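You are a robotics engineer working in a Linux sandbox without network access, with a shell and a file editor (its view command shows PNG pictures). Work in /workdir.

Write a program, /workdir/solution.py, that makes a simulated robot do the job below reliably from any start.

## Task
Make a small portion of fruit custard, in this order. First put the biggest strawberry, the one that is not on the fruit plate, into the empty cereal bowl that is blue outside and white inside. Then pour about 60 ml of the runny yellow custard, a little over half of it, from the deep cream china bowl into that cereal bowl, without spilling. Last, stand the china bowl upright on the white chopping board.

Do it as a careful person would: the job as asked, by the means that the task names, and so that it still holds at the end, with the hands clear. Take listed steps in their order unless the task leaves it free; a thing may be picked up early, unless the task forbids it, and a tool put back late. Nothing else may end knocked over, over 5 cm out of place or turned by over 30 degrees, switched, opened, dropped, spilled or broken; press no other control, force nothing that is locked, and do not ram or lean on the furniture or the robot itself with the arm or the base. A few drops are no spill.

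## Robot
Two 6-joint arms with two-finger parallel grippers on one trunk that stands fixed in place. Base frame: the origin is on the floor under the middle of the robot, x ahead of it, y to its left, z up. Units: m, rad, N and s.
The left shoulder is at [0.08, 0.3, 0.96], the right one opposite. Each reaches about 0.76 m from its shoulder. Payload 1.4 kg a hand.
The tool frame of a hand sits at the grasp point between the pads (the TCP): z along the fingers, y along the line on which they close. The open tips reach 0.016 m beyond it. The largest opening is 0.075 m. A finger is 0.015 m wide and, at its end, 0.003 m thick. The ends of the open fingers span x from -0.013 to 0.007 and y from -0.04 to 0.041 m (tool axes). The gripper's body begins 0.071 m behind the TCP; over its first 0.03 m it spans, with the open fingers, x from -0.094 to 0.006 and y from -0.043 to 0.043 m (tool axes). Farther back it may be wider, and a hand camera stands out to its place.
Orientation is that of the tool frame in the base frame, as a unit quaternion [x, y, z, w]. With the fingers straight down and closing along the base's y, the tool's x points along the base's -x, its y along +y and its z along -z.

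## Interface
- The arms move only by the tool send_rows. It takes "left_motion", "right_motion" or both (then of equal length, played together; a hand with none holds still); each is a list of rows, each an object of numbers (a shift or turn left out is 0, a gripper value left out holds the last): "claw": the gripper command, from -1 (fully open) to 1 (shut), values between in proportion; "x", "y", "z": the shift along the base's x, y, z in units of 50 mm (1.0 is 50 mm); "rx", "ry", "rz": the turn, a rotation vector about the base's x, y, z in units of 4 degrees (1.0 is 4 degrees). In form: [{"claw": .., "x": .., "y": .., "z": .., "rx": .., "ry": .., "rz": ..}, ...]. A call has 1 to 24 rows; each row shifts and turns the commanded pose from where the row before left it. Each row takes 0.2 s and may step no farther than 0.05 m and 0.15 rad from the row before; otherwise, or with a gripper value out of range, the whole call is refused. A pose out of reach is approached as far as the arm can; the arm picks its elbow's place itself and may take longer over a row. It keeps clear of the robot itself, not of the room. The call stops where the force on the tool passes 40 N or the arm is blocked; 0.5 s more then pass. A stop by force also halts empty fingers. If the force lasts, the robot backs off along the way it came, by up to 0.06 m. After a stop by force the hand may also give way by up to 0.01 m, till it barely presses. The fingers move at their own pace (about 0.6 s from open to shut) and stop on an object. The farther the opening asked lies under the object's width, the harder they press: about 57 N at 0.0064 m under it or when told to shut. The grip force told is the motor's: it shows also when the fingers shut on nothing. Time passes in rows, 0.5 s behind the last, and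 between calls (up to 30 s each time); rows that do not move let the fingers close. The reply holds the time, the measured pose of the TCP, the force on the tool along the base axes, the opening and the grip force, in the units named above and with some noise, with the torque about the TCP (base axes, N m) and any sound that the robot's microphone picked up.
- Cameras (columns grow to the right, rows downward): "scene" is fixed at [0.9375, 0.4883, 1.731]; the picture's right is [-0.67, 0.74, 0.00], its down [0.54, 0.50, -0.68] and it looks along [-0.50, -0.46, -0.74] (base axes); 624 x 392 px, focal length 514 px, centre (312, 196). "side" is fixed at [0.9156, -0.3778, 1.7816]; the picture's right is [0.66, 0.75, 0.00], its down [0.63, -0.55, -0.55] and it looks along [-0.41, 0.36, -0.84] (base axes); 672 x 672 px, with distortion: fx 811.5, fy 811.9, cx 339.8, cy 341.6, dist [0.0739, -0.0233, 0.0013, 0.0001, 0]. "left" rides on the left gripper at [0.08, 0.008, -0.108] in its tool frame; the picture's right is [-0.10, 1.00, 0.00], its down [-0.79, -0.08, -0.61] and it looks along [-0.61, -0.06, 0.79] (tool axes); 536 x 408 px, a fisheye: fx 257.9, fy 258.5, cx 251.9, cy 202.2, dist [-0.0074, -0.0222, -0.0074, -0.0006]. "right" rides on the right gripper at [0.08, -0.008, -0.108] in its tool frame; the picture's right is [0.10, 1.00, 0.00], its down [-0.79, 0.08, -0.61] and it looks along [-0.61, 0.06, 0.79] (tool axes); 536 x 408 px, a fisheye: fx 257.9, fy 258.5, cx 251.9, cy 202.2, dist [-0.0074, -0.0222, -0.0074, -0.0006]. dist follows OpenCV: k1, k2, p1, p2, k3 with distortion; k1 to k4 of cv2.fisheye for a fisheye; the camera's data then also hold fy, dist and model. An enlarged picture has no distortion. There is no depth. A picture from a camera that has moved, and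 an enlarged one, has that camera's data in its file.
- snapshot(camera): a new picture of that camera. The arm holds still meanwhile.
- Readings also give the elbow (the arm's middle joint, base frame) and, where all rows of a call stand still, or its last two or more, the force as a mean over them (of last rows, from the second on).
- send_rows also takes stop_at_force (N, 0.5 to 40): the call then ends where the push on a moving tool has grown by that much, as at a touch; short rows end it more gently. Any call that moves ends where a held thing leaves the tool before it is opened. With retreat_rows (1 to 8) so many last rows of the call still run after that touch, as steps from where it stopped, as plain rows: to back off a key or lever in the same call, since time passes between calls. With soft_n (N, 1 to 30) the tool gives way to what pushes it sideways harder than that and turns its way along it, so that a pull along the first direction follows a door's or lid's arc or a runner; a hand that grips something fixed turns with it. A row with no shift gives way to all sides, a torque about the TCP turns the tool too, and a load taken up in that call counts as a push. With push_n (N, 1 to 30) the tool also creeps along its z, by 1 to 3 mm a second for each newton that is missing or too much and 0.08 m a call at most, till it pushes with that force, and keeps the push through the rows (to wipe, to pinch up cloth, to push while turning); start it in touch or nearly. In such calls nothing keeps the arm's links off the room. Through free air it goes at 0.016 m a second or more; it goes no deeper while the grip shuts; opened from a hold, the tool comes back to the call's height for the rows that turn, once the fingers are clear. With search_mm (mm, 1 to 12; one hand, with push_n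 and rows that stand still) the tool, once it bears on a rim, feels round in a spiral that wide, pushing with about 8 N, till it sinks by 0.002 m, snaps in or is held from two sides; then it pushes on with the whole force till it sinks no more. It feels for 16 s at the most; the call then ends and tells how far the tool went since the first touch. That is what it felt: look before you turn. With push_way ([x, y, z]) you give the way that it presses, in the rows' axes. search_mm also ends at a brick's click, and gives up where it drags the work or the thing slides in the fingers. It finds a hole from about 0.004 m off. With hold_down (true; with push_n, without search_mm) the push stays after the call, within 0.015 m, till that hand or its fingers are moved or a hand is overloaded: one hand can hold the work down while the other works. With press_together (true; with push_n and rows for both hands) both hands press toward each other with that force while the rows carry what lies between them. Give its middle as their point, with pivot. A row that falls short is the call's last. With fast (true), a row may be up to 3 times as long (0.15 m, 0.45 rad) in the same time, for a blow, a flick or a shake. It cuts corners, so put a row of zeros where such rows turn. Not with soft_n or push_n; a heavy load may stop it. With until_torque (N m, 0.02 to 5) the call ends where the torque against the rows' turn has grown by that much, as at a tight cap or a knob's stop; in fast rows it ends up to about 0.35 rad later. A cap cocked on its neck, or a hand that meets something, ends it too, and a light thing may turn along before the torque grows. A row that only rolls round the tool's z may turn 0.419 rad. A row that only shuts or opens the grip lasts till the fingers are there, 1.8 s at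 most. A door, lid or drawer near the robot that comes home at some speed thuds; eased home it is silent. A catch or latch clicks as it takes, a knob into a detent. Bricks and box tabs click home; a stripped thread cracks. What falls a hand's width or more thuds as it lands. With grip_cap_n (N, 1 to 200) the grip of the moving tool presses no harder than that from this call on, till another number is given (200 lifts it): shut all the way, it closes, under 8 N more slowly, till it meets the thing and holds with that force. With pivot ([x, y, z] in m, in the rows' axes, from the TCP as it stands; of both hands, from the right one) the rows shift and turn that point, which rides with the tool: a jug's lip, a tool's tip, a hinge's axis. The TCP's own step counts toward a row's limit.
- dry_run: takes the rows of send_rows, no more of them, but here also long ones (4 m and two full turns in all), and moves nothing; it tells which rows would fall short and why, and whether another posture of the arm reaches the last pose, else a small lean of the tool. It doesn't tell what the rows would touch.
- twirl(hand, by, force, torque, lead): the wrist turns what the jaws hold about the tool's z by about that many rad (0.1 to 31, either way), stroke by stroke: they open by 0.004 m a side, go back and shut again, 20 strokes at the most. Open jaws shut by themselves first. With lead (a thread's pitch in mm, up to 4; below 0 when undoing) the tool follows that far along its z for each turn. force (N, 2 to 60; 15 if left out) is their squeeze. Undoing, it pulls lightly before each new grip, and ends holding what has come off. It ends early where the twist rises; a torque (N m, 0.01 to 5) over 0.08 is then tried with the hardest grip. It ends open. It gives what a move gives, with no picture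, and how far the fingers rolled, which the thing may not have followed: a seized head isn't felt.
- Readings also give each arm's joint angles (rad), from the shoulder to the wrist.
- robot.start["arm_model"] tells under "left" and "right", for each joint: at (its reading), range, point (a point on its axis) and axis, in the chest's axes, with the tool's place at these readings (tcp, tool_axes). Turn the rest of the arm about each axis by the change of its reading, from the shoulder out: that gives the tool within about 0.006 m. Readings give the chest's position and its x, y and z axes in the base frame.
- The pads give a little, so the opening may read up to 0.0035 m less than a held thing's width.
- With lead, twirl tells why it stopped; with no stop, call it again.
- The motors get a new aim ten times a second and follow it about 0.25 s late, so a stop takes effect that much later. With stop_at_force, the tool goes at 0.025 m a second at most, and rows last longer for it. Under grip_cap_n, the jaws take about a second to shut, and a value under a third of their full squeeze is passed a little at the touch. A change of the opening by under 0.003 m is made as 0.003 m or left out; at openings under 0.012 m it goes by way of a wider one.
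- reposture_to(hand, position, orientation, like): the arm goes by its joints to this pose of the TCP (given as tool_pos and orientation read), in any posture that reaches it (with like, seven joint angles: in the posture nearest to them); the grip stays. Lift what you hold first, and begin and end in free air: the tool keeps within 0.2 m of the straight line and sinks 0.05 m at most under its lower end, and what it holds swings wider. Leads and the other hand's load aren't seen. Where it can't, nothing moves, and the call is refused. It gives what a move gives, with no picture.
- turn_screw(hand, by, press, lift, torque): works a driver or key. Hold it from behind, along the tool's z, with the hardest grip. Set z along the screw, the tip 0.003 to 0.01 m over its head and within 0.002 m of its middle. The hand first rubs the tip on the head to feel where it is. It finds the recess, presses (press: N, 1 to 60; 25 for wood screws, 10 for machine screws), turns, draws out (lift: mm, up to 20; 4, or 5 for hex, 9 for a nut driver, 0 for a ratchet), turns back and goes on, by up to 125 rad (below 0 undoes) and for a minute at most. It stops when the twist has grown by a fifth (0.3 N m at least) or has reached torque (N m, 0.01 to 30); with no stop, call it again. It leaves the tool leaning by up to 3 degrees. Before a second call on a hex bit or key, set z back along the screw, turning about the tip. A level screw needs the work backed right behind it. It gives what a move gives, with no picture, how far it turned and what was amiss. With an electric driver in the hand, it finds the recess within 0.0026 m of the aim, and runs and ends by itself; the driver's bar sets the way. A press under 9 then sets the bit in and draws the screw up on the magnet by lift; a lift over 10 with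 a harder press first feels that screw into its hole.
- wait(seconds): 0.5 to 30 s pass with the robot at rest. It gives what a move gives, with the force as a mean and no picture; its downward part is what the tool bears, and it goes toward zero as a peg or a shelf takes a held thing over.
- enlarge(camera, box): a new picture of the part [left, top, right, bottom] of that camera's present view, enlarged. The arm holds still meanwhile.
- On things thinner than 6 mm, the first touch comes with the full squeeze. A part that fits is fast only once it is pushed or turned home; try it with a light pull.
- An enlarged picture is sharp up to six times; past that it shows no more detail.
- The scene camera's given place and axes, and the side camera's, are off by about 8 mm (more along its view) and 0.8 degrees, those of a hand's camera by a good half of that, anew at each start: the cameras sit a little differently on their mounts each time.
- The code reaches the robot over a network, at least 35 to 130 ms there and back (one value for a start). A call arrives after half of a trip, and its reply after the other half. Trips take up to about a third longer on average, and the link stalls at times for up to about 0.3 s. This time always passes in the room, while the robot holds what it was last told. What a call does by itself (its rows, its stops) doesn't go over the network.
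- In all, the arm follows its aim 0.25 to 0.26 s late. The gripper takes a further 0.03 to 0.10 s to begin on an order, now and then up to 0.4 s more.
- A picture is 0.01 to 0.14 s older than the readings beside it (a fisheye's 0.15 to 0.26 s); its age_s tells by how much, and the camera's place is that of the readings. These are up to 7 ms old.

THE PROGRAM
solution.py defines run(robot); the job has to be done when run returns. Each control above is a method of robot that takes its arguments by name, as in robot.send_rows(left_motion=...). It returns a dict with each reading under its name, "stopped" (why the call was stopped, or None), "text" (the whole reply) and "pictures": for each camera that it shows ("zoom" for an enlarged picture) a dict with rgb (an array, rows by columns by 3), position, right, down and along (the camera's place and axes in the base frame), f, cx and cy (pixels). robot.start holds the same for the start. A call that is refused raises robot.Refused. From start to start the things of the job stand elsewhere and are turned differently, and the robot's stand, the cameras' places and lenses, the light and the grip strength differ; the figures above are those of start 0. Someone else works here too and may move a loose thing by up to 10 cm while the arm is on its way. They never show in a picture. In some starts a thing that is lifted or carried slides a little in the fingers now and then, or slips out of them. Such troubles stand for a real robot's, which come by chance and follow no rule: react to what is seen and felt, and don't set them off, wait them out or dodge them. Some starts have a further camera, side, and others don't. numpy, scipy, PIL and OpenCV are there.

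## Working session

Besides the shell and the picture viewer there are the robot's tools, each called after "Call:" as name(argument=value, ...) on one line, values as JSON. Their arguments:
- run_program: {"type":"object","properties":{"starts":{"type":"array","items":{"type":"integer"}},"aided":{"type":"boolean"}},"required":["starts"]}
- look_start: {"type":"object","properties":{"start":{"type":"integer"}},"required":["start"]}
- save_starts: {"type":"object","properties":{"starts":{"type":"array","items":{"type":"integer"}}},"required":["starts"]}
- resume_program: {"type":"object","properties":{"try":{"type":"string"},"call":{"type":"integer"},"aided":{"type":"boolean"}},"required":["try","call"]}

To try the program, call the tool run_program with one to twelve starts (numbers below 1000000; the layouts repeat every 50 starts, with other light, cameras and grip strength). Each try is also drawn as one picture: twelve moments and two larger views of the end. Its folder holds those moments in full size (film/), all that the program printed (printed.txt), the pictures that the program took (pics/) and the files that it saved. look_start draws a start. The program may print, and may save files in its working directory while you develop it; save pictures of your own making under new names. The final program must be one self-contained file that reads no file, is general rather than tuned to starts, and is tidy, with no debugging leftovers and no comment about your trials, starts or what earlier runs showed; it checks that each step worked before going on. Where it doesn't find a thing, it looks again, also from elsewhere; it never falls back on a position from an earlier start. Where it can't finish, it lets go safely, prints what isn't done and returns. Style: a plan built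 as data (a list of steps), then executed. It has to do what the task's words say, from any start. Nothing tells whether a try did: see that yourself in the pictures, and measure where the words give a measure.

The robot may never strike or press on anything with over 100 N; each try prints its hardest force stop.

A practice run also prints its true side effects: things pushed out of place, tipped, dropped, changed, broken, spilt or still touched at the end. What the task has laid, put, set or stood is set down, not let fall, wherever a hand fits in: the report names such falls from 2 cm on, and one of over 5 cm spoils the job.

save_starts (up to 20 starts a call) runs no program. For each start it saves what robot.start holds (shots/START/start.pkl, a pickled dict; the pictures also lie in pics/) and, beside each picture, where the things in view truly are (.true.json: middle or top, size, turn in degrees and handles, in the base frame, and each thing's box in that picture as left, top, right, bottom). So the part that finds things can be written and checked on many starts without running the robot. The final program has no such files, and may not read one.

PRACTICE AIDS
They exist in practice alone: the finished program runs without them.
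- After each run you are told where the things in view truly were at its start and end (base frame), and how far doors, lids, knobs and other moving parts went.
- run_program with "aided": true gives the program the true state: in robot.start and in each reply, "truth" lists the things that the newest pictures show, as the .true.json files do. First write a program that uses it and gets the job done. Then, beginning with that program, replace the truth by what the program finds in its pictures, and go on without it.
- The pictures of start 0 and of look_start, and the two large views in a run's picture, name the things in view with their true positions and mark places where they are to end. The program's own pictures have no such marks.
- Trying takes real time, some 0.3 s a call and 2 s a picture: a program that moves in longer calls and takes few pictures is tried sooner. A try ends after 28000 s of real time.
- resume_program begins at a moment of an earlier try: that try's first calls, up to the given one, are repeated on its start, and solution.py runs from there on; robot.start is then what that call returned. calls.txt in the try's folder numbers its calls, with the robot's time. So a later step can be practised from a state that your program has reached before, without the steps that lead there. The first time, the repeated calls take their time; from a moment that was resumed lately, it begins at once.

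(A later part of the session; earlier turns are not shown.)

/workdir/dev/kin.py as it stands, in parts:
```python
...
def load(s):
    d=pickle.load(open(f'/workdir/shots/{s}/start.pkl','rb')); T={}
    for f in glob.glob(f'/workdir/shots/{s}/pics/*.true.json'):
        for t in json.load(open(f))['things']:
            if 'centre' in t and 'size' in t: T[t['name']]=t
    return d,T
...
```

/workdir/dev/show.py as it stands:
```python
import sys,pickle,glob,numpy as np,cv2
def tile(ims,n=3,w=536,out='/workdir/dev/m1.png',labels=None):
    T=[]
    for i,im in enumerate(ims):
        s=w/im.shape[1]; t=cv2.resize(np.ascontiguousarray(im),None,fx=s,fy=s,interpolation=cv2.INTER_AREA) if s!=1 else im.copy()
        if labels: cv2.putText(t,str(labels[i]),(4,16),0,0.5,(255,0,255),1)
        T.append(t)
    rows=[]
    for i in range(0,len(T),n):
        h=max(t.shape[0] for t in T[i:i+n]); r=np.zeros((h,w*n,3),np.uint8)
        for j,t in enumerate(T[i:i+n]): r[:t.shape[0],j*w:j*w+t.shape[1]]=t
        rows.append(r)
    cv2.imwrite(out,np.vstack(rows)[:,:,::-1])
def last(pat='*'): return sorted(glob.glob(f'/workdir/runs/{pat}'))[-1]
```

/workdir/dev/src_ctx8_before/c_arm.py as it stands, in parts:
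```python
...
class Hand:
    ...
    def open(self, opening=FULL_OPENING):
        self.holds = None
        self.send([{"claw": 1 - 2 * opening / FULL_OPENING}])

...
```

```bash
cd /workdir; cat src/c_arm.py; cat src/d_poses.py
```

```text
# ---------------------------------------------------------------- arms

JOINTS = [0, 1, 3, 4, 5, 6]
FINGERS_DOWN = np.diag([-1.0, 1.0, -1.0])
FULL_OPENING = 0.075


class Arm:
    """The kinematics of one arm, for many postures at once."""

    def __init__(self, start, side):
        model, chest = start["arm_model"][side], np.array(start["chest position"])
        self.zero = np.array(model["at"])[JOINTS]
        self.pivots = np.array(model["point"])[JOINTS] + chest
        self.axles = unit(np.array(model["axis"])[JOINTS])
        self.tcp = np.array(model["tcp"]) + chest
        self.tool = Rotation.from_matrix(np.array(model["tool_axes"]).T).as_matrix()
        # A margin on every joint, and a wide one before the elbow stretches out.
        self.low, self.high = (np.array(model["range"])[JOINTS] + [0.08, -0.08]).T
        self.low[2] = 0.42

    def bearing(self, points):
        offset = np.asarray(points) - self.pivots[0]
        return np.arctan2(offset[..., 1], offset[..., 0])

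    def chain(self, postures):
        """Tool positions and axes, with each joint's pivot and axle."""
        turn, shift = np.tile(np.eye(3), (len(postures), 1, 1)), 0
        pivots, axles = [], []
        for pivot, axle, angles in zip(self.pivots, self.axles, (postures - self.zero).T):
            pivots.append(turn @ pivot + shift)
            axles.append(turn @ axle)
            turn = turn @ rot(angles[:, None] * axle)
            shift = pivots[-1] - turn @ pivot
        return turn @ self.tcp + shift, turn @ self.tool, np.stack(pivots, 1), np.stack(axles, 1)

    def poses(self, postures):
        return self.chain(postures)[:2]

    def solve(self, positions, axes):
        """Postures for tool poses, and which of the poses they reach."""
        postures = np.tile([0, 0.6, 1.2, 0.5, 1.57, 0], (len(positions), 1))
        postures[:, 0] = self.bearing(positions) * self.axles[0, 2]
        for _ in range(25):
            tcp, tool, pivots, axles = self.chain(postures)
            miss = np.hstack([positions - tcp, 0.2 * rotvec(axes @ tool.transpose(0, 2, 1))])
            slopes = np.concatenate([np.cross(axles, tcp[:, None] - pivots), 0.2 * axles], axis=2)
            step = np.linalg.solve(slopes @ slopes.transpose(0, 2, 1) + 1e-4 * np.eye(6),
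                                   slopes @ miss[..., None])[..., 0]
            step /= np.maximum(1, 2 * np.abs(step).max(axis=1, keepdims=True))
            postures = np.clip(postures + step, self.low, self.high)
        return postures, np.linalg.norm(miss, axis=1) < 0.001


def hand_skin(opening):
    """Points on the fingers, the gripper's body, the camera and the wrist, in the tool's frame."""
    z, share, side, outer = grid(np.linspace(0.007, -0.065, 10), [0, 0.5, 1], [-1, 1], [0, 1])
    slanted = np.interp(z, [-0.06, -0.04, 0.015], [-0.09, -0.05, -0.007])
    thickness = np.interp(z, [-0.05, -0.02, 0.015], [0.0235, 0.0095, 0.003])
    fingers = np.column_stack([0.007 + share * (slanted - 0.007), side * (opening / 2 + outer * thickness), z])
    body = np.column_stack(grid(np.linspace(-0.094, 0.006, 6), np.linspace(-0.048, 0.048, 9), [-0.07, -0.10]))
    camera = np.column_stack(grid([0.074, 0.100], [-0.02, 0, 0.02], [-0.105, -0.131]))
    boom = np.linspace([0, 0, -0.128], [0.075, 0, -0.114], 8)
    wrist = np.concatenate([circle(12) * 0.04 + [-0.044, 0, z] for z in (-0.13, -0.17, -0.21, -0.25)])
    return np.concatenate([fingers, body, camera, boom, wrist])


def placed(points, positions, axes):
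    """Points of the tool's frame at each of the poses."""
    return positions[:, None] + points @ axes.transpose(0, 2, 1)


class Hand:
    """One arm with its gripper and camera. Its pose is the readings put right by shift and lean."""

    def __init__(self, robot, side, readings):
        self.robot, self.side, self.readings = robot, side, readings
        self.arm = Arm(robot.start, side)
        self.outward = 1 if side == "left" else -1
        self.shift, self.lean = np.zeros(3), np.eye(3)
        self.holds = None
        self.rest = self.solve(self.position[None] + [-0.03, 0, 0.145], rot([[0, -15 * DEG, 0]]) @ self.axes)[0][0]
        self.camera = View(robot.start["pictures"][side])
        self.camera_offset = camera_offset(self.camera, self.position, self.axes)
        self.camera.position = self.axes.T @ (self.camera.position - self.position)
        self.camera.axes = self.axes.T @ self.camera.axes

    def reading(self, name):
        return self.readings[f"{self.side}_{name}"]

    @property
    def position(self):
        return self.reading("tool_pos") + self.shift

    @property
    def axes(self):
        return Rotation.from_quat(self.reading("orientation")).as_matrix() @ self.lean

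    @property
    def posture(self):
        return np.array(self.reading("joint angles"))[JOINTS]

    def solve(self, positions, axes):
        return self.arm.solve(positions - self.shift, axes @ self.lean.T)

    def send(self, rows, **options):
        for first in range(0, len(rows), 24):
            reply = self.robot.send_rows(**{f"{self.side}_motion": rows[first:first + 24]}, **options)
            self.readings.update(reply)
            if reply["stopped"]:
                self.wait(1.5)
                raise Trouble(f"the {self.side} arm was stopped: {reply['stopped']}")

    def wait(self, seconds):
        self.readings.update(self.robot.wait(seconds=seconds))

    def follow(self, positions, axes):
        """Step from each pose to the next, beginning where the hand is."""
        steps = np.hstack([np.diff(positions, axis=0) / 0.05,
                           rotvec(axes[1:] @ axes[:-1].transpose(0, 2, 1)) / (4 * DEG)])
        self.send([dict(zip(("x", "y", "z", "rx", "ry", "rz"), step)) for step in steps.tolist()])

    def glide(self, position, axes=None, step=0.02, turn=0.08):
        """Go in a straight line, by at most step (m) and turn (rad) in a row."""
        shift = position - self.position
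        swing = np.zeros(3) if axes is None else rotvec(axes @ self.axes.T)
        rows = int(max(np.linalg.norm(shift) / step, np.linalg.norm(swing) / turn)) + 1
        share = np.linspace(0, 1, rows + 1)[:, None]
        self.follow(shift * share, rot(swing * share))

    def settle(self, position, axes, step=0.01, turn=0.05, tolerance=0.002):
        """Glide, then make up for what the soft joints leave undone."""
        for _ in range(5):
            self.glide(position, axes, step, turn)
            if (np.linalg.norm(position - self.position) < tolerance
                    and np.linalg.norm(rotvec(axes @ self.axes.T)) < 1.5 * DEG):
                return
        if np.linalg.norm(position - self.position) > 0.012:
            raise Trouble(f"the {self.side} hand does not get to its place")

    def swing(self, posture):
        """Go to a posture by the joints."""
        for _ in range(3):
            positions, axes = self.arm.poses(np.linspace(self.posture, posture, 30))
            longest = max(np.linalg.norm(np.diff(positions, axis=0), axis=1).max() / 0.035,
                          np.linalg.norm(rotvec(axes[1:] @ axes[:-1].transpose(0, 2, 1)), axis=1).max() / 0.12)
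            self.follow(*self.arm.poses(np.linspace(self.posture, posture, int(longest * 29) + 2)))
            if np.abs(self.posture - posture).max() < 0.2:
                return
        raise Trouble(f"the {self.side} arm does not get to its posture")

    def travel(self, position, axes):
        self.swing(self.solve(position[None], axes[None])[0][0])

    def rise(self, height=1.0):
        """Go straight up until all of the hand is at least that high."""
        lowest = placed(hand_skin(FULL_OPENING), self.position[None], self.axes[None])[..., 2].min()
        if lowest < height - 0.01:
            self.glide(self.position + UP * (height - lowest))

    def withdraw(self, aside=0.0):
        """Go to the resting posture in front of the counter, turned outward by aside (rad)."""
        self.rise()
        self.swing(self.rest + np.eye(6)[0] * self.outward * self.arm.axles[0, 2] * aside)

    def come_down(self, position, axes):
        """Settle on a pose from above; where something holds the hand just short of it, ease off and stay there."""
        self.glide(position, axes, step=0.008, turn=0.05)
        in_vain = np.zeros(3)
        for _ in range(10):
            before = self.position
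            if np.linalg.norm(position - before) < 0.003 or np.abs(in_vain).max() > 0.015:
                break
            self.glide(position, axes)
            in_vain = np.where(np.abs(self.position - before) < 0.001, in_vain + position - before, 0.0)
        if np.abs(in_vain).max() > 0.005:
            self.glide(self.position - in_vain)
        if np.linalg.norm(position - self.position) > 0.018:
            raise Trouble(f"something is in the way of the {self.side} hand")

    def touch_down(self, height):
        """Sink in short steps till the hand stays behind them, near the height where its load should land.

        The first steps may go into the joints' friction, so a halt counts only after the hand has sunk.
        """
        heights = [self.position[2]]
        while heights[-1] > height - 0.03 and len(heights) < 18:
            self.glide(self.position - UP * 0.005, step=0.003)
            heights.append(self.position[2])
            under_way = heights[0] - heights[-1] > 0.005 or len(heights) > 6
            if under_way and len(heights) > 2 and heights[-3] - heights[-1] < 0.003 and heights[-1] < height + 0.025:
                self.glide(self.position + UP * 0.004)
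                return
        raise Trouble("nothing is there to stand on")

    def open(self, opening=FULL_OPENING):
        self.holds = None
        self.send([{"claw": 1 - 2 * opening / FULL_OPENING}])

    def release(self):
        self.open(min(self.reading("width") + 0.03, FULL_OPENING))

    def shut(self, force):
        self.send([{"claw": 1.0}, {}, {}], grip_cap_n=force)

    def view_of(self, picture):
        view = View(picture)
        view.position = view.position + self.shift
        view.turn_about(self.position, self.axes @ self.lean @ self.axes.T)
        view.position = view.position + self.axes @ self.camera_offset
        return view

    def look(self):
        return self.view_of(self.robot.snapshot(camera=self.side)["pictures"][self.side])

    def look_closely(self, points):
        """An enlarged view of the given points."""
        pixels = self.camera.project((points - self.position) @ self.axes)
        return self.view_of(enlarged(self.robot, self.side, pixels, self.camera.size))

    def level_by(self, thing, height):
        """Take a thing that stands upright at a known height as plumb line and gauge; gives where it then is."""
        turn = turn_onto(thing.axis, UP)
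        place = self.position + turn @ (thing.place - self.position)
        self.lean = self.lean @ rot(rotvec(turn) @ self.axes)
        self.shift = self.shift + UP * (height - place[2])
        return at_height(place, height)

    def grip_on(self, bowl):
        """A bowl's pose in the tool's frame."""
        return Seen((bowl.place - self.position) @ self.axes, bowl.axis @ self.axes, bowl.support)


def enlarged(robot, camera, pixels, size):
    low = np.clip(pixels.min(axis=0), 0, size - 40)
    high = np.clip(pixels.max(axis=0), low + 40, size)
    return robot.enlarge(camera=camera, box=[int(v) for v in (*low, *high)])["pictures"]["zoom"]


# ---------------------------------------------------------------- choosing poses

BERRY_AHEAD = 0.004
BERRY_OPENING = 0.048
RIM_OPENING = 0.0375
BERRY_HOVER = 0.085
RIM_HOVERS = ((0.08, 0.85), (0.056, 0.55))
CARRY_Z = CEREAL_Z + CHINA.height + 0.019
LANDING = 0.018
EASY_REACH = 0.66
MOST_DRAW = 0.038
LEAST_MARGIN = 0.054


def about_up(angles):
    return rot(np.multiply.outer(angles, UP))


def over(hand, positions, height, back=0.55):
    """Higher up, and drawn back toward the shoulder by that share of the height."""
    return positions + UP * height - back * height * heading(hand.arm.bearing(positions))


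def aloft(hand, positions, height):
    """Higher up with a load: drawn back only where the reach needs it, else away from the counter's edge."""
    back = np.interp(flat_distance(positions, hand.arm.pivots[0]), [0.48, 0.56], [-0.12, 0.55])
    return over(hand, positions, height, back[..., None])


def board_margin(board, points):
    """How far inside the board's edges points lie."""
    local = (points - board.place) @ np.array([board.axis, np.cross(UP, board.axis)]).T
    return np.min(BOARD_SIZE / 2 - np.abs(local), axis=-1)


def bowl_obstacle(shape, place):
    return lambda points: shape.gap(points - place)


def board_obstacle(board):
    return lambda points: np.maximum(-board_margin(board, points), points[..., 2] - BOARD_Z)


def choose(hand, stages, merit, skin, obstacles, what):
    """Index of the best candidate whose poses are in reach and clear of the obstacles at every stage."""
    alive = np.arange(len(merit))
    room, elbow = np.full(len(merit), 0.018), np.full(len(merit), 0.9)
    for positions, axes in stages:
        postures, reached = hand.solve(positions[alive], axes[alive])
        alive, postures = alive[reached], postures[reached]
        points = placed(skin, positions[alive], axes[alive])
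        gaps = [points[:, skin[:, 2] < -0.05, 2] - COUNTER_Z] + [gap(points) for gap in obstacles]
        room[alive] = np.minimum(room[alive], np.hstack(gaps).min(axis=1))
        elbow[alive] = np.minimum(elbow[alive], postures[:, 2])
        alive = alive[room[alive] > 0.005]
        if not len(alive):
            raise OutOfReach(f"the {hand.side} hand cannot reach {what}")
    return alive[np.argmax((merit + 100 * room + 1.5 * elbow)[alive])]


def turning_cost(hand, axes):
    return 0.3 * np.linalg.norm(rotvec(axes @ hand.axes.T), axis=1)


def leaning_axes(hand, place, veer, pitch, roll):
    """Fingers down, then pitched away from the shoulder and rolled about themselves."""
    return about_up(hand.arm.bearing(place) + veer) @ rot(np.outer(pitch, [0, -1, 0])) @ FINGERS_DOWN @ about_up(roll)


def berry_grip_pose(hand, berry, obstacles):
    """A pose round the strawberry that has both fingertips about equally high over the counter."""
    veer, pitch, roll = grid(np.arange(-60, 61, 10) * DEG, np.arange(10, 56, 5) * DEG, np.arange(-20, 21, 10) * DEG)
    axes = leaning_axes(hand, berry, veer, pitch, roll)
    positions = berry - axes[:, :, 2] * BERRY_AHEAD
    merit = -1.5 * pitch - 0.3 * np.abs(veer) - 8 * np.abs(axes[:, 2, 1]) - turning_cost(hand, axes)
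    stages = [(positions + UP * height, axes) for height in (0, BERRY_HOVER, 0.05, 0.025)]
    best = choose(hand, stages, merit, hand_skin(FULL_OPENING), obstacles, "the strawberry")
    return positions[best], axes[best]


def berry_release_pose(hand, cereal, obstacles):
    """A pose that has the strawberry as low in the cereal bowl as the hand's size and reach allow."""
    pitch, roll, beyond, lift = grid(np.arange(34, 75, 4) * DEG, np.arange(-45, 46, 15) * DEG,
                                     np.arange(-0.04, 0.025, 0.008), [0.005, 0.010, 0.015, 0.022, 0.029, 0.036])
    axes = leaning_axes(hand, cereal, 0 * pitch, pitch, roll)
    berries = (cereal + np.outer(beyond, heading(hand.arm.bearing(cereal)))
               + np.outer(CEREAL.floor + BERRY_RADIUS + lift, UP))
    positions = berries - axes[:, :, 2] * BERRY_AHEAD
    merit = (-50 * lift - 60 * np.maximum(lift - 0.015, 0) - 10 * np.abs(beyond) - 0.6 * np.abs(roll) - 0.5 * pitch
             - 500 * np.maximum(BERRY_RADIUS + 0.004 - CEREAL.gap(berries - cereal), 0) - turning_cost(hand, axes))
    stages = [(over(hand, positions, height), axes) for height in (0, 0.03, CEREAL_Z + 0.065 - positions[:, 2:])]
    best = choose(hand, stages, merit, hand_skin(BERRY_OPENING), obstacles, "into the cereal bowl")
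    return positions[best], axes[best]


def rim_pinch(hand, radius, depth, wall_lean, slant):
    """A bowl in the tool's frame, pinched by its outward wall with the fingers slanting along the rim."""
    axes = rot([0, -wall_lean, 0]) @ rot([-slant, 0, 0]) @ np.array([[0, -hand.outward, 0], [1, 0, 0], [0, 0, -1.0]])
    return Seen(np.array([radius, 0, depth]) @ axes, UP @ axes, 1.0)


def china_pinch(hand):
    return rim_pinch(hand, 0.049, 0.016, 19 * DEG, 56 * DEG)


def cereal_pinches(hand):
    return [rim_pinch(hand, 0.070, 0.010, 16 * DEG, slant * DEG) for slant in range(44, 69, 4)]


def holding(grip, rims, frames):
    """Tool poses that put a held bowl at rims, turned to frames (x from the fingers across the bowl)."""
    across = unit(grip.place - grip.axis * (grip.place @ grip.axis))
    axes = frames @ np.array([across, np.cross(grip.axis, across), grip.axis])
    return rims - axes @ grip.place, axes


def rim_grip_pose(hand, rim, pinches, obstacles, draw=0.0):
    """A pose to pinch a bowl's wall from, with room to come down on it and to draw it nearer."""
    yaw, bearing = np.arange(10, 111, 4) * DEG, hand.arm.bearing(rim)
    frames = about_up(bearing - hand.outward * yaw)
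    positions, axes = map(np.concatenate, zip(*[holding(pinch, rim, frames) for pinch in pinches]))
    merit = -np.tile(np.abs(yaw - 60 * DEG), len(pinches)) - turning_cost(hand, axes)
    stages = [(positions, axes), (positions - draw * heading(bearing), axes)]
    stages += [(over(hand, positions, *hover), axes) for hover in RIM_HOVERS]
    best = choose(hand, stages, merit, hand_skin(RIM_OPENING), obstacles, "the bowl's rim")
    return positions[best], axes[best]


# How to pour: the point under the lip, the bowl's yaw, and the way of the lip in the bowl's frame.
Pour = namedtuple("Pour", "target yaw lip")


def pouring(hand, grip, pour, tilt):
    """Tool poses with the china bowl tilted about its lip, which comes forward and down before it drips."""
    frames = about_up(pour.yaw) @ rot(np.cross(UP, heading(pour.lip)) * np.asarray(tilt)[..., None])
    height = np.interp(tilt, [0, 22 * DEG, 50 * DEG], [CARRY_Z - CEREAL_Z, 0.050, 0.031])
    back = np.interp(tilt, [0, 16 * DEG], [0.02, 0])[..., None] * heading(hand.arm.bearing(pour.target))
    lip = (frames @ heading(pour.lip)[..., None])[..., 0] * CHINA.radius
    return holding(grip, pour.target + np.multiply.outer(height, UP) - back - lip, frames)


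def pour_plan(hand, grip, cereal):
    yaw, lip, nearer = grid(np.arange(32, 93, 6) * DEG, np.arange(5, 76, 10) * DEG, np.arange(0, 0.041, 0.008))
    bearing = hand.arm.bearing(cereal)
    targets = cereal - 0.012 * heading(bearing + yaw + lip) - np.outer(nearer, heading(bearing))
    pours = Pour(targets, bearing + yaw, lip)
    stages = [pouring(hand, grip, pours, tilt * DEG) for tilt in (16, 0, 35, 52)]
    merit = (-0.5 * np.abs(lip - 45 * DEG) - 0.5 * np.abs(yaw - 62 * DEG) - 25 * nearer
             - turning_cost(hand, stages[1][1]))
    best = choose(hand, stages, merit, hand_skin(0.005), [bowl_obstacle(CEREAL, cereal)], "over the cereal bowl")
    return Pour(*(values[best] for values in pours))


def places_on(board):
    """Places for the rim of the china bowl as it stands on the board, and how good each is."""
    along, across = grid(*[np.linspace(-half, half, int(half / 0.004)) for half in BOARD_SIZE / 2 - LEAST_MARGIN])
    rims = board.place + np.outer(along, board.axis) + np.outer(across, np.cross(UP, board.axis)) + UP * CHINA.height
    return rims, 40 * np.minimum(board_margin(board, rims), 0.08)


def places_between(home, board, cereal):
    """Free places on the counter between the china bowl's own and the board, the better where the left hand reaches."""
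    x, y = grid(np.linspace(home[0], board.place[0], 5), np.linspace(home[1], board.place[1], 60))
    rims = np.column_stack([x, y, np.full(len(x), CHINA_Z)])
    room = np.minimum(flat_distance(rims, cereal) - CEREAL.radius, -board_margin(board, rims)) - CHINA.radius
    worth = 40 * np.minimum(room, 0.04) - 40 * np.maximum(flat_distance(rims, SHOULDERS[0]) - 0.62, 0)
    return rims[room > 0.01], worth[room > 0.01]


def standing_pose(hand, grip, rims, worth, obstacles):
    """A pose that stands the held china bowl at the best of the given places for its rim."""
    index, yaw = grid(np.arange(len(rims)), np.arange(36, 85, 12) * DEG)
    positions, axes = holding(grip, rims[index], about_up(hand.arm.bearing(rims[index]) - hand.outward * yaw))
    merit = (worth[index] - 0.3 * np.abs(yaw - 60 * DEG) - np.linalg.norm(positions - hand.position, axis=1)
             - turning_cost(hand, axes))
    stages = [(positions + UP * LANDING, axes), (positions + UP * 0.003, axes),
              (aloft(hand, positions, CARRY_Z - rims[0, 2]), axes)]
    skin = np.concatenate([hand_skin(RIM_OPENING), grip.place + circle(36) * CHINA.radius @ turn_onto(UP, grip.axis).T])
    best = choose(hand, stages, merit, skin, obstacles, "a place for the china bowl")
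    return positions[best], axes[best]


def viewing_posture(hand, place):
    """A posture that shows the camera place from above, with the hand well off to its own side of it."""
    skin = hand_skin(0)[::5]
    sights = place + np.concatenate([circle(8) * 0.085, circle(8) * 0.06 + [0.03, -0.06 * hand.outward, 0.07]])
    random = np.random.default_rng(0)
    postures = random.uniform(hand.arm.low, hand.arm.high, (20000, 6))
    for spread in (0.3, 0.2, 0.1, 0.05, 0.03):
        positions, axes = hand.arm.poses(postures)
        points = placed(skin, positions, axes)
        local = (sights - positions[:, None]) @ axes - hand.camera.position
        x, y, z = np.moveaxis(unit(local) @ hand.camera.axes, -1, 0)
        hidden = np.maximum.reduce([y + 0.2 - 0.5 * np.abs(x), -0.62 - y, 0.68 - z, np.zeros_like(x)]).max(axis=1)
        intrusion = np.maximum.reduce([1.06 - points[..., 2], points[..., 0] - place[0] - 0.04, 0.22 - points[..., 0],
                                       0.09 - hand.outward * (points[..., 1] - place[1])]).max(axis=1)
        eye = positions + axes @ hand.camera.position - place
        merit = (np.minimum(unit(eye)[:, 2], 0.85) - 2 * np.abs(np.linalg.norm(eye, axis=1) - 0.3) - 4 * hidden
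                 - 20 * np.maximum(intrusion, 0) - 0.03 * np.linalg.norm(postures - hand.posture, axis=1))
        best = postures[np.argsort(-merit)[:40]]
        postures = np.repeat(best, 100, axis=0) + random.normal(0, spread, (4000, 6))
        postures = np.clip(postures, hand.arm.low, hand.arm.high)
    return best[0]
```

```bash
cd /workdir; sed -n 1,300p src/e_job.py
```

```text
# ---------------------------------------------------------------- the job

BERRY, CEREAL_BOWL, CHINA_BOWL, BOARD = "strawberry", "cereal bowl", "china bowl", "chopping board"
FINDERS = {BERRY: find_berry, CEREAL_BOWL: find_cereal, CHINA_BOWL: find_china, BOARD: find_board}
HEIGHTS = {BERRY: BERRY_Z, CEREAL_BOWL: CEREAL_Z, CHINA_BOWL: CHINA_Z, BOARD: BOARD_Z}
SHAPES = {BERRY: BERRY_LUMP, CEREAL_BOWL: CEREAL, CHINA_BOWL: CHINA}
GOOD_WIDTHS = {BERRY: (0.024, 0.046), CEREAL_BOWL: (0.002, 0.016), CHINA_BOWL: (0.004, 0.014)}
EMPTY_WIDTH = 0.002
BERRY_GRIP_N = 4.0
RIM_GRIP_N = 60.0
MOST_REGRIPS = 3

# Where a hand looks for what the fixed cameras do not show: ahead, and to its own side.
SEARCH_PLACES = [(0.55, 0.0), (0.55, 0.27), (0.42, 0.15)]

# At TYPICAL_TILT the china bowl keeps TYPICAL_ML; more tilt lets out ML_PER_TILT.
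TYPICAL_TILT, TYPICAL_ML = 36 * DEG, 60.0
ML_PER_TILT = 3.5 / DEG
MOST_TILT = 56 * DEG
AFTERFLOW_ML = 3.0
FIRST_DOUBT_ML = 7.5
NEAR_ENOUGH_ML = 4.5


def on_level(view, place, height):
    """Where the line of sight to place is at that height."""
    return view.position + (place - view.position) * (height - view.position[2]) / (place[2] - view.position[2])


class Job:
    """What is known about the kitchen, and the actions and checks that the plan is made of."""

    def __init__(self, robot):
        self.robot = robot
        readings = dict(robot.start)
        self.left, self.right = (Hand(robot, side, readings) for side in ("left", "right"))
        self.hand = self.right
        self.camera_shifts = {name: np.zeros(3) for name in robot.start["pictures"] if name not in ("left", "right")}
        self.seen = {}
        self.watched = None
        self.taken_from = None
        self.drawn_to = None
        self.grip = None
        self.first_width = self.last_width = None
        self.loose = False
        self.regrips = 0
        self.pour = None
        self.tilt = 0.0
        self.filling = None
        self.custard = FILLING_ML

    # Looking about

    def fixed_views(self):
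        views = []
        for name, shift in self.camera_shifts.items():
            views.append(View(self.robot.snapshot(camera=name)["pictures"][name]))
            views[-1].position += shift
        return views

    def outlooks(self):
        """Ever more thorough looks: as things are, with the free hands out of the way, and through those hands."""
        yield self.fixed_views()
        free = [hand for hand in (self.left, self.right) if not hand.holds]
        self.watched = None
        for hand in free:
            hand.withdraw(aside=0.7)
        yield self.fixed_views()
        for hand in free:
            for ahead, aside in SEARCH_PLACES:
                hand.swing(viewing_posture(hand, np.array([ahead, aside * hand.outward, COUNTER_Z])))
                view = hand.look()
                hand.withdraw()
                yield [view]

    def find(self, name, view, near=None):
        return find_china(view, near, self.custard) if name == CHINA_BOWL else FINDERS[name](view, near)

    def standing(self, name, view, place):
        """Where a thing that the view shows at place is, given that it stands on the counter or on the board."""
        place = on_level(view, place, HEIGHTS[name])
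        if name != BOARD and BOARD in self.seen and board_margin(self.seen[BOARD], place) > 0:
            return on_level(view, place, HEIGHTS[name] + BOARD_Z - COUNTER_Z)
        return place

    def note(self, name, views):
        """Note where the views show a thing, if they do."""
        near = self.seen[BOARD].place if name == BOARD and BOARD in self.seen else None
        finds = [seen._replace(place=self.standing(name, view, seen.place))
                 for view in views if (seen := self.find(name, view, near))]
        if finds:
            best = max(finds, key=lambda seen: seen.support)
            agreeing = [seen.place for seen in finds if flat_distance(seen.place, best.place) < 0.05]
            self.seen[name] = best._replace(place=at_height(np.mean(agreeing, axis=0), best.place[2]))
        return bool(finds)

    def locate(self, *names):
        for views in self.outlooks():
            names = [name for name in names if not self.note(name, views)]
            if not names:
                return
        raise Trouble(f"the {names[0]} is nowhere to be seen")

    def align_cameras(self):
        """Shift the fixed cameras so that they show the cereal bowl where the right hand has measured it."""
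        self.right.withdraw()
        known = self.seen[CEREAL_BOWL].place
        for shift, view in zip(self.camera_shifts.values(), self.fixed_views()):
            seen = find_cereal(view, known)
            if seen and flat_distance(shown := on_level(view, seen.place, known[2]), known) < 0.065:
                shift += known - shown

    def obstacles(self, *names):
        return [board_obstacle(self.seen[name]) if name == BOARD else bowl_obstacle(SHAPES[name], self.seen[name].place)
                for name in names]

    def look_at(self, hand, name):
        """Measure a thing against a hand; gives how far it is, by place or tilt, from what was thought."""
        before = self.seen[name].place
        seen = self.find(name, hand.look(), before)
        if seen is None:
            return None
        self.seen[name] = Seen(hand.level_by(seen, before[2]), UP, seen.support)
        return max(flat_distance(self.seen[name].place, before), 0.2 * angle_between(seen.axis, UP))

    def other_bowls_moved(self, name):
        """Note anew where the bowls beside this thing stand; gives whether one of them has been moved."""
        views = self.fixed_views()
        places = {bowl: self.seen[bowl].place for bowl in (CEREAL_BOWL, CHINA_BOWL) if bowl != name}
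        for bowl in places:
            self.note(bowl, views)
        return any(flat_distance(self.seen[bowl].place, place) > 0.03 for bowl, place in places.items())

    def watch(self, place):
        if self.watched is None or flat_distance(place, self.watched) > 0.035:
            self.left.rise()
            self.left.shut(10)
            self.left.swing(viewing_posture(self.left, place))
            self.watched = place

    def watch_cereal(self):
        """A close view of the cereal bowl from the left hand, with the bowl as that view shows it."""
        for _ in range(4):
            self.watch(self.seen[CEREAL_BOWL].place)
            if self.look_at(self.left, CEREAL_BOWL) is None:
                self.locate(CEREAL_BOWL)
            elif flat_distance(self.seen[CEREAL_BOWL].place, self.watched) <= 0.035:
                place = self.seen[CEREAL_BOWL].place
                view = self.left.look_closely(place + circle(16) * 0.09)
                cereal = fit_cereal(view, Seen(place, UP, 0), (0.005, 0.003, 0.002, 0.001))
                if cereal.support > 0.55:
                    return view, cereal
        raise Trouble("the left hand gets no view of the cereal bowl")

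    def survey(self):
        self.locate(BOARD, BERRY, CEREAL_BOWL, CHINA_BOWL)

    def has_seen_all(self):
        return len(self.seen) == len(FINDERS)

    # Taking and letting go

    def rough_pose(self, name, plan):
        """The pose to head for while a thing's place is in doubt; what seems out of reach may well be nearer."""
        for _ in range(3):
            place = self.seen[name].place
            with suppress(OutOfReach):
                return plan(place)
            self.seen[name] = Seen(place - 0.015 * heading(self.hand.arm.bearing(place)), UP, 0.0)
        return plan(self.seen[name].place)

    def close_in(self, name, plan, waypoints):
        """Bring the working hand to the pose that plan gives for a thing, looking again from each waypoint."""
        hand, stage = self.hand, 0
        position, axes = self.rough_pose(name, plan)
        hand.rise()
        hand.travel(waypoints(position)[0], axes)
        for _ in range(8):
            hand.settle(waypoints(position)[stage], axes, tolerance=0.004)
            moved = self.look_at(hand, name)
            if moved is None or moved > (0.012 if stage else 0.02) or self.other_bowls_moved(name):
                if stage:
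                    hand.glide(waypoints(position)[0])
                elif moved is None:
                    hand.glide(over(hand, hand.position, 0.015, back=4))
                    if self.look_at(hand, name) is None:
                        self.locate(name)
                stage = 0
                position, axes = self.rough_pose(name, plan)
                hand.travel(waypoints(position)[0], axes)
                continue
            position, axes = plan(self.seen[name].place)
            stage += 1
            if stage == len(waypoints(position)):
                hand.settle(waypoints(position)[-1], axes, tolerance=0.003)
                hand.come_down(position, axes)
                return position, axes
        raise Trouble(f"the {name} does not stay where it is seen")

    def still_holds(self, name):
        if self.hand.holds == name and self.hand.reading("width") < EMPTY_WIDTH:
            self.hand.release()
        return self.hand.holds == name

    def must_hold(self, name):
        if not self.still_holds(name):
            raise Trouble(f"the {name} is not in the fingers")

    def take_hold(self, name, force):
        self.taken_from = self.seen[name].place
        self.hand.shut(force)
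        self.hand.holds = name
        low, high = GOOD_WIDTHS[name]
        if not low < self.hand.reading("width") < high:
            self.let_go()
            raise Trouble(f"the fingers get no good hold of the {name}")

    def pinch_rim(self, name, pinches, neighbours, draw=0.0):
        hand = self.hand
        hand.open(RIM_OPENING)
        self.close_in(name, lambda place: rim_grip_pose(hand, place, pinches, self.obstacles(*neighbours), draw),
                      lambda at: [over(hand, at, *hover) for hover in RIM_HOVERS])
        self.take_hold(name, RIM_GRIP_N)

    def let_go(self):
        hand = self.hand
        position, axes = hand.position, hand.axes
        hand.release()
        hand.settle(over(hand, position, 0.04), axes, step=0.006, tolerance=0.008)
        hand.glide(over(hand, position, 0.085))

    # The strawberry

    def cereal_beyond_reach(self):
        return flat_distance(self.seen[CEREAL_BOWL].place, SHOULDERS[1]) - EASY_REACH

    def draw_cereal_nearer(self):
        """Where the cereal bowl stands at the end of the arm's reach, draw it a little nearer by its rim."""
        hand, place = self.hand, self.seen[CEREAL_BOWL].place
        already_drawn = self.drawn_to is not None and flat_distance(place, self.drawn_to) < 0.045
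        if hand.holds or already_drawn or self.cereal_beyond_reach() < 0:
            return
        self.pinch_rim(CEREAL_BOWL, cereal_pinches(hand), (BERRY, CHINA_BOWL), MOST_DRAW)
        way = heading(hand.arm.bearing(self.taken_from))
        draw = -np.clip(self.cereal_beyond_reach() + 0.025, 0, MOST_DRAW) * way
        goal, self.drawn_to = hand.position + draw, self.taken_from + draw
        self.seen[CEREAL_BOWL] = Seen(self.drawn_to, UP, 1.0)
        for _ in range(3):
            if (hand.position - goal) @ way > 0.003:
                hand.glide(at_height(goal, hand.position[2]), step=0.004)
        self.let_go()
        self.align_cameras()

    def berry_grip(self, place):
        return berry_grip_pose(self.hand, place, self.obstacles(CEREAL_BOWL, CHINA_BOWL))

    def take_berry(self):
        if self.still_holds(BERRY):
            return
        hand = self.hand
        if self.taken_from is not None:
            hand.withdraw()
            self.locate(BERRY, CEREAL_BOWL, CHINA_BOWL)
        hand.open()
        position, _ = self.close_in(BERRY, self.berry_grip, lambda at: [at + UP * BERRY_HOVER, at + UP * 0.04])
        self.take_hold(BERRY, BERRY_GRIP_N)
        hand.glide(position + UP * BERRY_HOVER, step=0.012)
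        self.must_hold(BERRY)

    def lay_berry(self):
        hand = self.hand

        def plan(place):
            return berry_release_pose(hand, place, self.obstacles(CEREAL_BOWL, CHINA_BOWL))

        def waypoints(at):
            return [over(hand, at, CEREAL_Z + 0.065 - at[2])]

        position, axes = self.close_in(CEREAL_BOWL, plan, waypoints)
        self.must_hold(BERRY)
        hand.open(min(hand.reading("width") + 0.014, BERRY_OPENING + 0.004))
        hand.glide(position + UP * 0.012)
        hand.glide(waypoints(position)[0], axes, step=0.012)

    def berry_is_in(self):
        if self.still_holds(BERRY):
            return False
        self.hand.withdraw()
        return berry_in(*self.watch_cereal())

    # Carrying the china bowl

    def held_china(self):
        return Seen(self.hand.position + self.hand.axes @ self.grip.place, self.hand.axes @ self.grip.axis, 1.0)

    def has_slid(self):
        """The fingers close a little whenever the china bowl's wall slides between them."""
        self.must_hold(CHINA_BOWL)
```

```bash
cd /workdir; sed -n 300,600p src/e_job.py
```

```text
        self.must_hold(CHINA_BOWL)
        return abs(self.hand.reading("width") - self.last_width) > 0.00025

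    def take_china(self):
        hand = self.hand
        if not self.still_holds(CHINA_BOWL):
            hand.withdraw()
            self.locate(CHINA_BOWL)
            self.pinch_rim(CHINA_BOWL, [china_pinch(hand)], (CEREAL_BOWL, BOARD))
            self.grip, self.tilt, self.loose = china_pinch(hand), 0.0, False
            self.first_width = self.last_width = hand.reading("width")
            self.lift_china()
        self.raise_china()

    def lift_china(self):
        """Lift the bowl off bit by bit, which keeps the soft joints from dragging it as they take up its weight."""
        hand = self.hand
        position, axes = hand.position, hand.axes
        for _ in range(10):
            hand.glide(at_height(position, hand.position[2] + 0.012), axes, step=0.004)
            self.must_hold(CHINA_BOWL)
            if abs(hand.reading("width") - self.first_width) > 0.0012:
                break
            if hand.position[2] > position[2] + 0.012:
                return
        hand.touch_down(position[2])
        self.let_go()
        raise Trouble("the grip on the china bowl gives way")

    def raise_china(self):
        """Bring the held bowl up to the height at which it passes over the other things."""
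        hand, missing = self.hand, CARRY_Z - self.held_china().place[2]
        if missing > 0.012:
            hand.settle(aloft(hand, hand.position, missing), hand.axes, tolerance=0.005)
        self.must_hold(CHINA_BOWL)

    def carry_china(self, rims, worth):
        """Carry the china bowl to above the best of these places; gives the pose in which it stands there."""
        hand = self.hand
        position, axes = standing_pose(hand, self.grip, rims, worth, self.obstacles(CEREAL_BOWL, BOARD))
        self.raise_china()
        hand.settle(aloft(hand, position, CARRY_Z - rims[0, 2]), axes, step=0.014, turn=0.04, tolerance=0.008)
        self.must_hold(CHINA_BOWL)
        return position, axes

    def set_china_down(self, position, axes):
        hand, rim_height = self.hand, (position + axes @ self.grip.place)[2]
        hand.glide(aloft(hand, position, 0.04), axes, step=0.008)
        hand.settle(position + UP * LANDING, axes, step=0.005, tolerance=0.004)
        hand.touch_down(position[2])
        self.seen[CHINA_BOWL] = Seen(at_height(self.held_china().place, rim_height), UP, 1.0)
        self.let_go()

    def put_china_back(self):
        self.level_china()
        self.set_china_down(*self.carry_china(self.taken_from[None], np.zeros(1)))

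    def put_loose_china_back(self):
        """A bowl that has slid far in the fingers is put down, to be taken anew."""
        if self.loose and self.still_holds(CHINA_BOWL):
            self.regrips += 1
            self.put_china_back()

    # The custard

    def watch_china(self):
        """A close view of the held china bowl from the left hand, with the bowl as that view shows it."""
        place = self.held_china().place
        view = self.left.look_closely(place + circle(16) * 0.085)
        china = self.find(CHINA_BOWL, view, place)
        if china is None:
            raise Trouble("the left hand does not see the china bowl")
        return view, china

    def aim(self):
        """Bring the upright china bowl to its pouring place, by what the left hand sees of both bowls."""
        hand = self.hand
        self.watch_cereal()
        for _ in range(6):
            cereal = self.seen[CEREAL_BOWL].place
            try:
                self.pour = pour_plan(hand, self.grip, cereal)
            except OutOfReach:
                self.loose = True
                raise
            hand.settle(*pouring(hand, self.grip, self.pour, 0.0), step=0.012, turn=0.04, tolerance=0.003)
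            self.must_hold(CHINA_BOWL)
            self.watch_cereal()
            held, china = self.held_china(), self.watch_china()[1]
            miss = china.place - held.place - (self.seen[CEREAL_BOWL].place - cereal)
            offset = at_height(held.place - china.place, 0)
            self.left.shift = self.left.shift + offset
            self.seen[CEREAL_BOWL] = Seen(self.seen[CEREAL_BOWL].place + offset, UP, 1.0)
            self.grip = hand.grip_on(china._replace(place=china.place + offset))
            self.last_width = hand.reading("width")
            self.loose = self.regrips < MOST_REGRIPS and (
                self.last_width < min(0.0054, self.first_width - 0.0008)
                or angle_between(self.grip.axis, china_pinch(hand).axis) > 14 * DEG)
            if self.loose or np.linalg.norm(miss) < 0.006 and angle_between(china.axis, UP) < 3 * DEG:
                return
        raise Trouble("the china bowl does not get over the cereal bowl")

    def tip(self, tilt, pace):
        """Tilt the china bowl about its lip by pace (rad) in a row, making up piece by piece for the arm's lag."""
        hand = self.hand
        for end in np.linspace(self.tilt, tilt, int(abs(tilt - self.tilt) / (5 * pace)) + 2)[1:]:
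            if end > self.tilt and self.has_slid():
                return
            tilts = np.linspace(self.tilt, end, int(abs(end - self.tilt) / pace) + 2)
            positions, axes = pouring(hand, self.grip, self.pour, tilts)
            self.tilt = end
            hand.follow(positions + np.outer(np.linspace(0, 0.7, len(tilts)), positions[0] - hand.position), axes)

    def level_china(self):
        if self.tilt:
            self.tip(0.0, 2.5 * DEG)

    def gauge(self):
        """Read how much the upright china bowl holds, once the custard lies still."""
        readings = []
        while len(readings) < 2 or abs(readings[-1] - readings[-2]) > 2:
            self.hand.wait(1.5)
            view, china = self.watch_china()
            readings.append(custard_in(view, CHINA, china, UP))
            if readings[-1] is None or len(readings) > 5:
                raise Trouble("the custard's level cannot be read")
        self.custard = np.mean(readings[-2:])
        self.filling = self.filling or self.custard

    def poured(self):
        return self.filling - self.custard if self.filling else 0.0

    def pour_once(self, tilt):
        """Tilt the china bowl that far till it stops running, and bring it upright again.

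        Gives the tilt that was reached, or None where the bowl slid in the fingers.
        """
        hand = self.hand
        self.tip(20 * DEG, 2 * DEG)
        self.tip(tilt, 0.8 * DEG)
        if not self.has_slid():
            hand.glide(*pouring(hand, self.grip, self.pour, tilt), step=0.003, turn=0.8 * DEG)
        for _ in range(3):
            if not self.has_slid():
                hand.wait(0.7)
        reached = angle_between(self.held_china().axis, UP)
        self.tip(max(self.tilt - 12 * DEG, 0), 2.5 * DEG)
        hand.wait(1.5)
        self.level_china()
        return None if self.has_slid() else reached

    def pour_portion(self):
        """Pour a little less than is missing and read the level, till it is near enough."""
        self.level_china()
        tilt = None
        for _ in range(8):
            self.aim()
            if self.loose:
                raise Trouble("the china bowl has slid too far in the fingers")
            self.gauge()
            if self.poured() > PORTION_ML - NEAR_ENOUGH_ML:
                return
            if tilt is None:
                tilt = TYPICAL_TILT + (TYPICAL_ML - self.custard - FIRST_DOUBT_ML) / ML_PER_TILT
            helping = PORTION_ML - self.poured() - AFTERFLOW_ML
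            tilt = self.pour_once(min(tilt + helping / ML_PER_TILT, MOST_TILT))
        raise Trouble("the custard does not run out")

    def portion_is_in(self):
        if self.poured() <= PORTION_ML - NEAR_ENOUGH_ML:
            return False
        view, cereal = self.watch_cereal()
        return custard_in(view, CEREAL, cereal, cereal.axis) is not None

    # The china bowl's last place

    def carry_china_to_board(self):
        """Carry the china bowl to above the board, and make sure that the board is still under it."""
        self.locate(BOARD)
        for _ in range(3):
            board = self.seen[BOARD]
            pose = self.carry_china(*places_on(board))
            self.note(BOARD, self.fixed_views())
            if flat_distance(self.seen[BOARD].place, board.place) < BOARD_DOUBT:
                self.seen[BOARD] = board
                return pose
        raise Trouble("the chopping board does not stay where it is seen")

    def stand_china(self):
        """Stand the china bowl on the board; where that is out of reach, the left hand takes over on the counter."""
        if self.hand is self.right and self.still_holds(CHINA_BOWL):
            self.level_china()
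            self.left.withdraw(aside=0.5)
            try:
                return self.set_china_down(*self.carry_china_to_board())
            except OutOfReach:
                places = places_between(self.taken_from, self.seen[BOARD], self.seen[CEREAL_BOWL].place)
                self.set_china_down(*self.carry_china(*places))
        if not self.still_holds(CHINA_BOWL):
            self.hand.withdraw(aside=0.5)
            self.locate(BOARD, CHINA_BOWL)
            self.hand = self.left if flat_distance(self.seen[CHINA_BOWL].place, SHOULDERS[0]) < 0.67 else self.right
            self.take_china()
        self.set_china_down(*self.carry_china_to_board())

    def china_is_on_board(self):
        if self.still_holds(CHINA_BOWL):
            return False
        self.hand.withdraw(aside=0.5)
        for views in self.outlooks():
            margins = [board_margin(board, on_level(view, china.place, BOARD_Z + CHINA.height)) for view in views
                       if (china := self.find(CHINA_BOWL, view, self.seen[CHINA_BOWL].place))
                       and (board := find_board(view, self.seen[BOARD].place))]
            if margins:
                return np.mean(margins) > LEAST_MARGIN - 0.01
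        return False

    # Ending

    def clear_hands(self):
        """Put back whatever is still held, and take both hands away from the counter."""
        hand = self.hand
        if self.still_holds(CHINA_BOWL):
            self.put_china_back()
        elif self.still_holds(BERRY):
            position, axes = self.berry_grip(self.taken_from)
            hand.rise()
            hand.travel(position + UP * BERRY_HOVER, axes)
            hand.come_down(position, axes)
        if hand.holds:
            self.let_go()
        for hand in (self.right, self.left):
            hand.withdraw()

    def hands_are_clear(self):
        return all(not hand.holds and np.abs(hand.posture - hand.rest).max() < 0.25 for hand in (self.left, self.right))


# ---------------------------------------------------------------- the plan

Step = namedtuple("Step", "aim actions check tries")
PLAN = [
    Step("find the things", [Job.survey], Job.has_seen_all, tries=2),
    Step("put the strawberry into the cereal bowl",
         [Job.draw_cereal_nearer, Job.take_berry, Job.lay_berry, Job.align_cameras], Job.berry_is_in, tries=5),
    Step("pour 60 ml of custard into the cereal bowl",
         [Job.put_loose_china_back, Job.draw_cereal_nearer, Job.take_china, Job.pour_portion],
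         Job.portion_is_in, tries=10),
    Step("stand the china bowl on the chopping board", [Job.stand_china], Job.china_is_on_board, tries=6),
]
ENDING = Step("clear the hands", [Job.clear_hands], Job.hands_are_clear, tries=3)


@contextmanager
def reporting_trouble(job, step):
    try:
        yield
    except (Trouble, ValueError, job.robot.Refused) as trouble:
        print(f"Trouble while trying to {step.aim}: {trouble}.")


def carry_out(job, step):
    """Do a step till its check holds or its tries are used up."""
    for _ in range(step.tries):
        with reporting_trouble(job, step):
            for action in step.actions:
                action(job)
        with reporting_trouble(job, step):
            if step.check(job):
                return True
    return False


def run(robot):
    job = Job(robot)
    undone = list(PLAN)
    while undone and carry_out(job, undone[0]):
        undone.pop(0)
    if not carry_out(job, ENDING):
        undone.append(ENDING)
    for step in undone:
        print(f"Not done: {step.aim}.")
    if not undone:
        print(f"Done, with about {job.poured():.0f} ml of custard poured.")
```

```bash
cd /workdir; cat dev/t72.py; cat dev/rec.py; python - <<'E'
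import pickle
R=pickle.load(open('/tmp/shallow.pkl','rb')); print(len(R)); print(R[0][0],R[0][1],R[0][3:],R[0][2].keys())
E
```

```text
# collect recorded cereal/china finder calls into one light index
import sys; sys.path.insert(0,'dev')
from rec import *
import os
def each(f,pats=('02[6-9]*','0[3-9]*'),cam=None):
    for d in sorted(sum((glob.glob('/workdir/runs/'+p) for p in pats),[])):
        if not os.path.exists(d+'/rec.pkl'): continue
        for r in recs(os.path.basename(d)):
            if r['f']==f and (cam is None or any(c in r['pic']['tag'] for c in cam)): r['run']=os.path.basename(d); yield r
if __name__=='__main__':
    rows=[]
    for r in each('find_cereal',cam=('right',)):
        if r['out'] is None: print('None',r['run'],r['pic']['tag']); continue
        e=np.array(r['pic']['position'])-r['out'][0]
        rows.append((np.degrees(np.arcsin(e[2]/np.linalg.norm(e))),r['out'][2],np.linalg.norm(e)))
    A=np.array(rows)
    for lo,hi in((-9,6),(6,10),(10,15),(15,20),(20,30),(30,45),(45,90)):
        k=(A[:,0]>=lo)&(A[:,0]<hi)
        if k.any(): print(lo,hi,k.sum(),'support pct',np.percentile(A[k,1],[0,10,50,90]),'dist',np.median(A[k,2]))
import sys,pickle,glob,numpy as np,cv2,importlib.util,types
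sys.path.insert(0,'/workdir/dev')
from show import tile,last
np.set_printoptions(suppress=True,linewidth=200,precision=3)
def sol():
    src=''.join(open(f).read() for f in sorted(glob.glob('/workdir/src/[a-y]_*.py')))
    m=types.ModuleType('S'); exec(compile(src,'S','exec'),m.__dict__); return m
S=sol()
def recs(run):
    R,ims=pickle.load(open(last(run)+'/rec.pkl','rb'))
    for r in R:
        r['rgb']=lambda r=r: cv2.imdecode(ims[r['pic']['tag']],1)
        r['view']=lambda r=r: S.View(dict(r['pic'],rgb=r['rgb']()))
    return R
def draw(im,view,pts,col=(255,0,0)):
    for p in view.project(pts.reshape(-1,3)):
        if np.all(np.abs(p)<5000): cv2.circle(im,(int(p[0]*16),int(p[1]*16)),10,col,-1,cv2.LINE_AA,4)
    return im
def drawbowl(im,view,shape,b,col=(255,0,0),skin=False):
    A=S.turn_onto(S.UP,b.axis)
    return draw(im,view,b.place+(shape.skin if skin else S.circle(90)*shape.outside[0,0])@A.T,col)
185
026_start1135 020_right (array([ 0.61678684, -0.04899701,  0.968     ]), (array([ 0.61300107, -0.04568131,  0.96599845]), array([ 0.04974229, -0.07195465,  0.99616677]), np.float64(0.9416666666666667)), array([ 0.612, -0.044,  0.934])) dict_keys(['position', 'right', 'down', 'along', 'f', 'cx', 'cy', 'fy', 'dist', 'model', 'age_s', 'tag', 'rgb'])
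```

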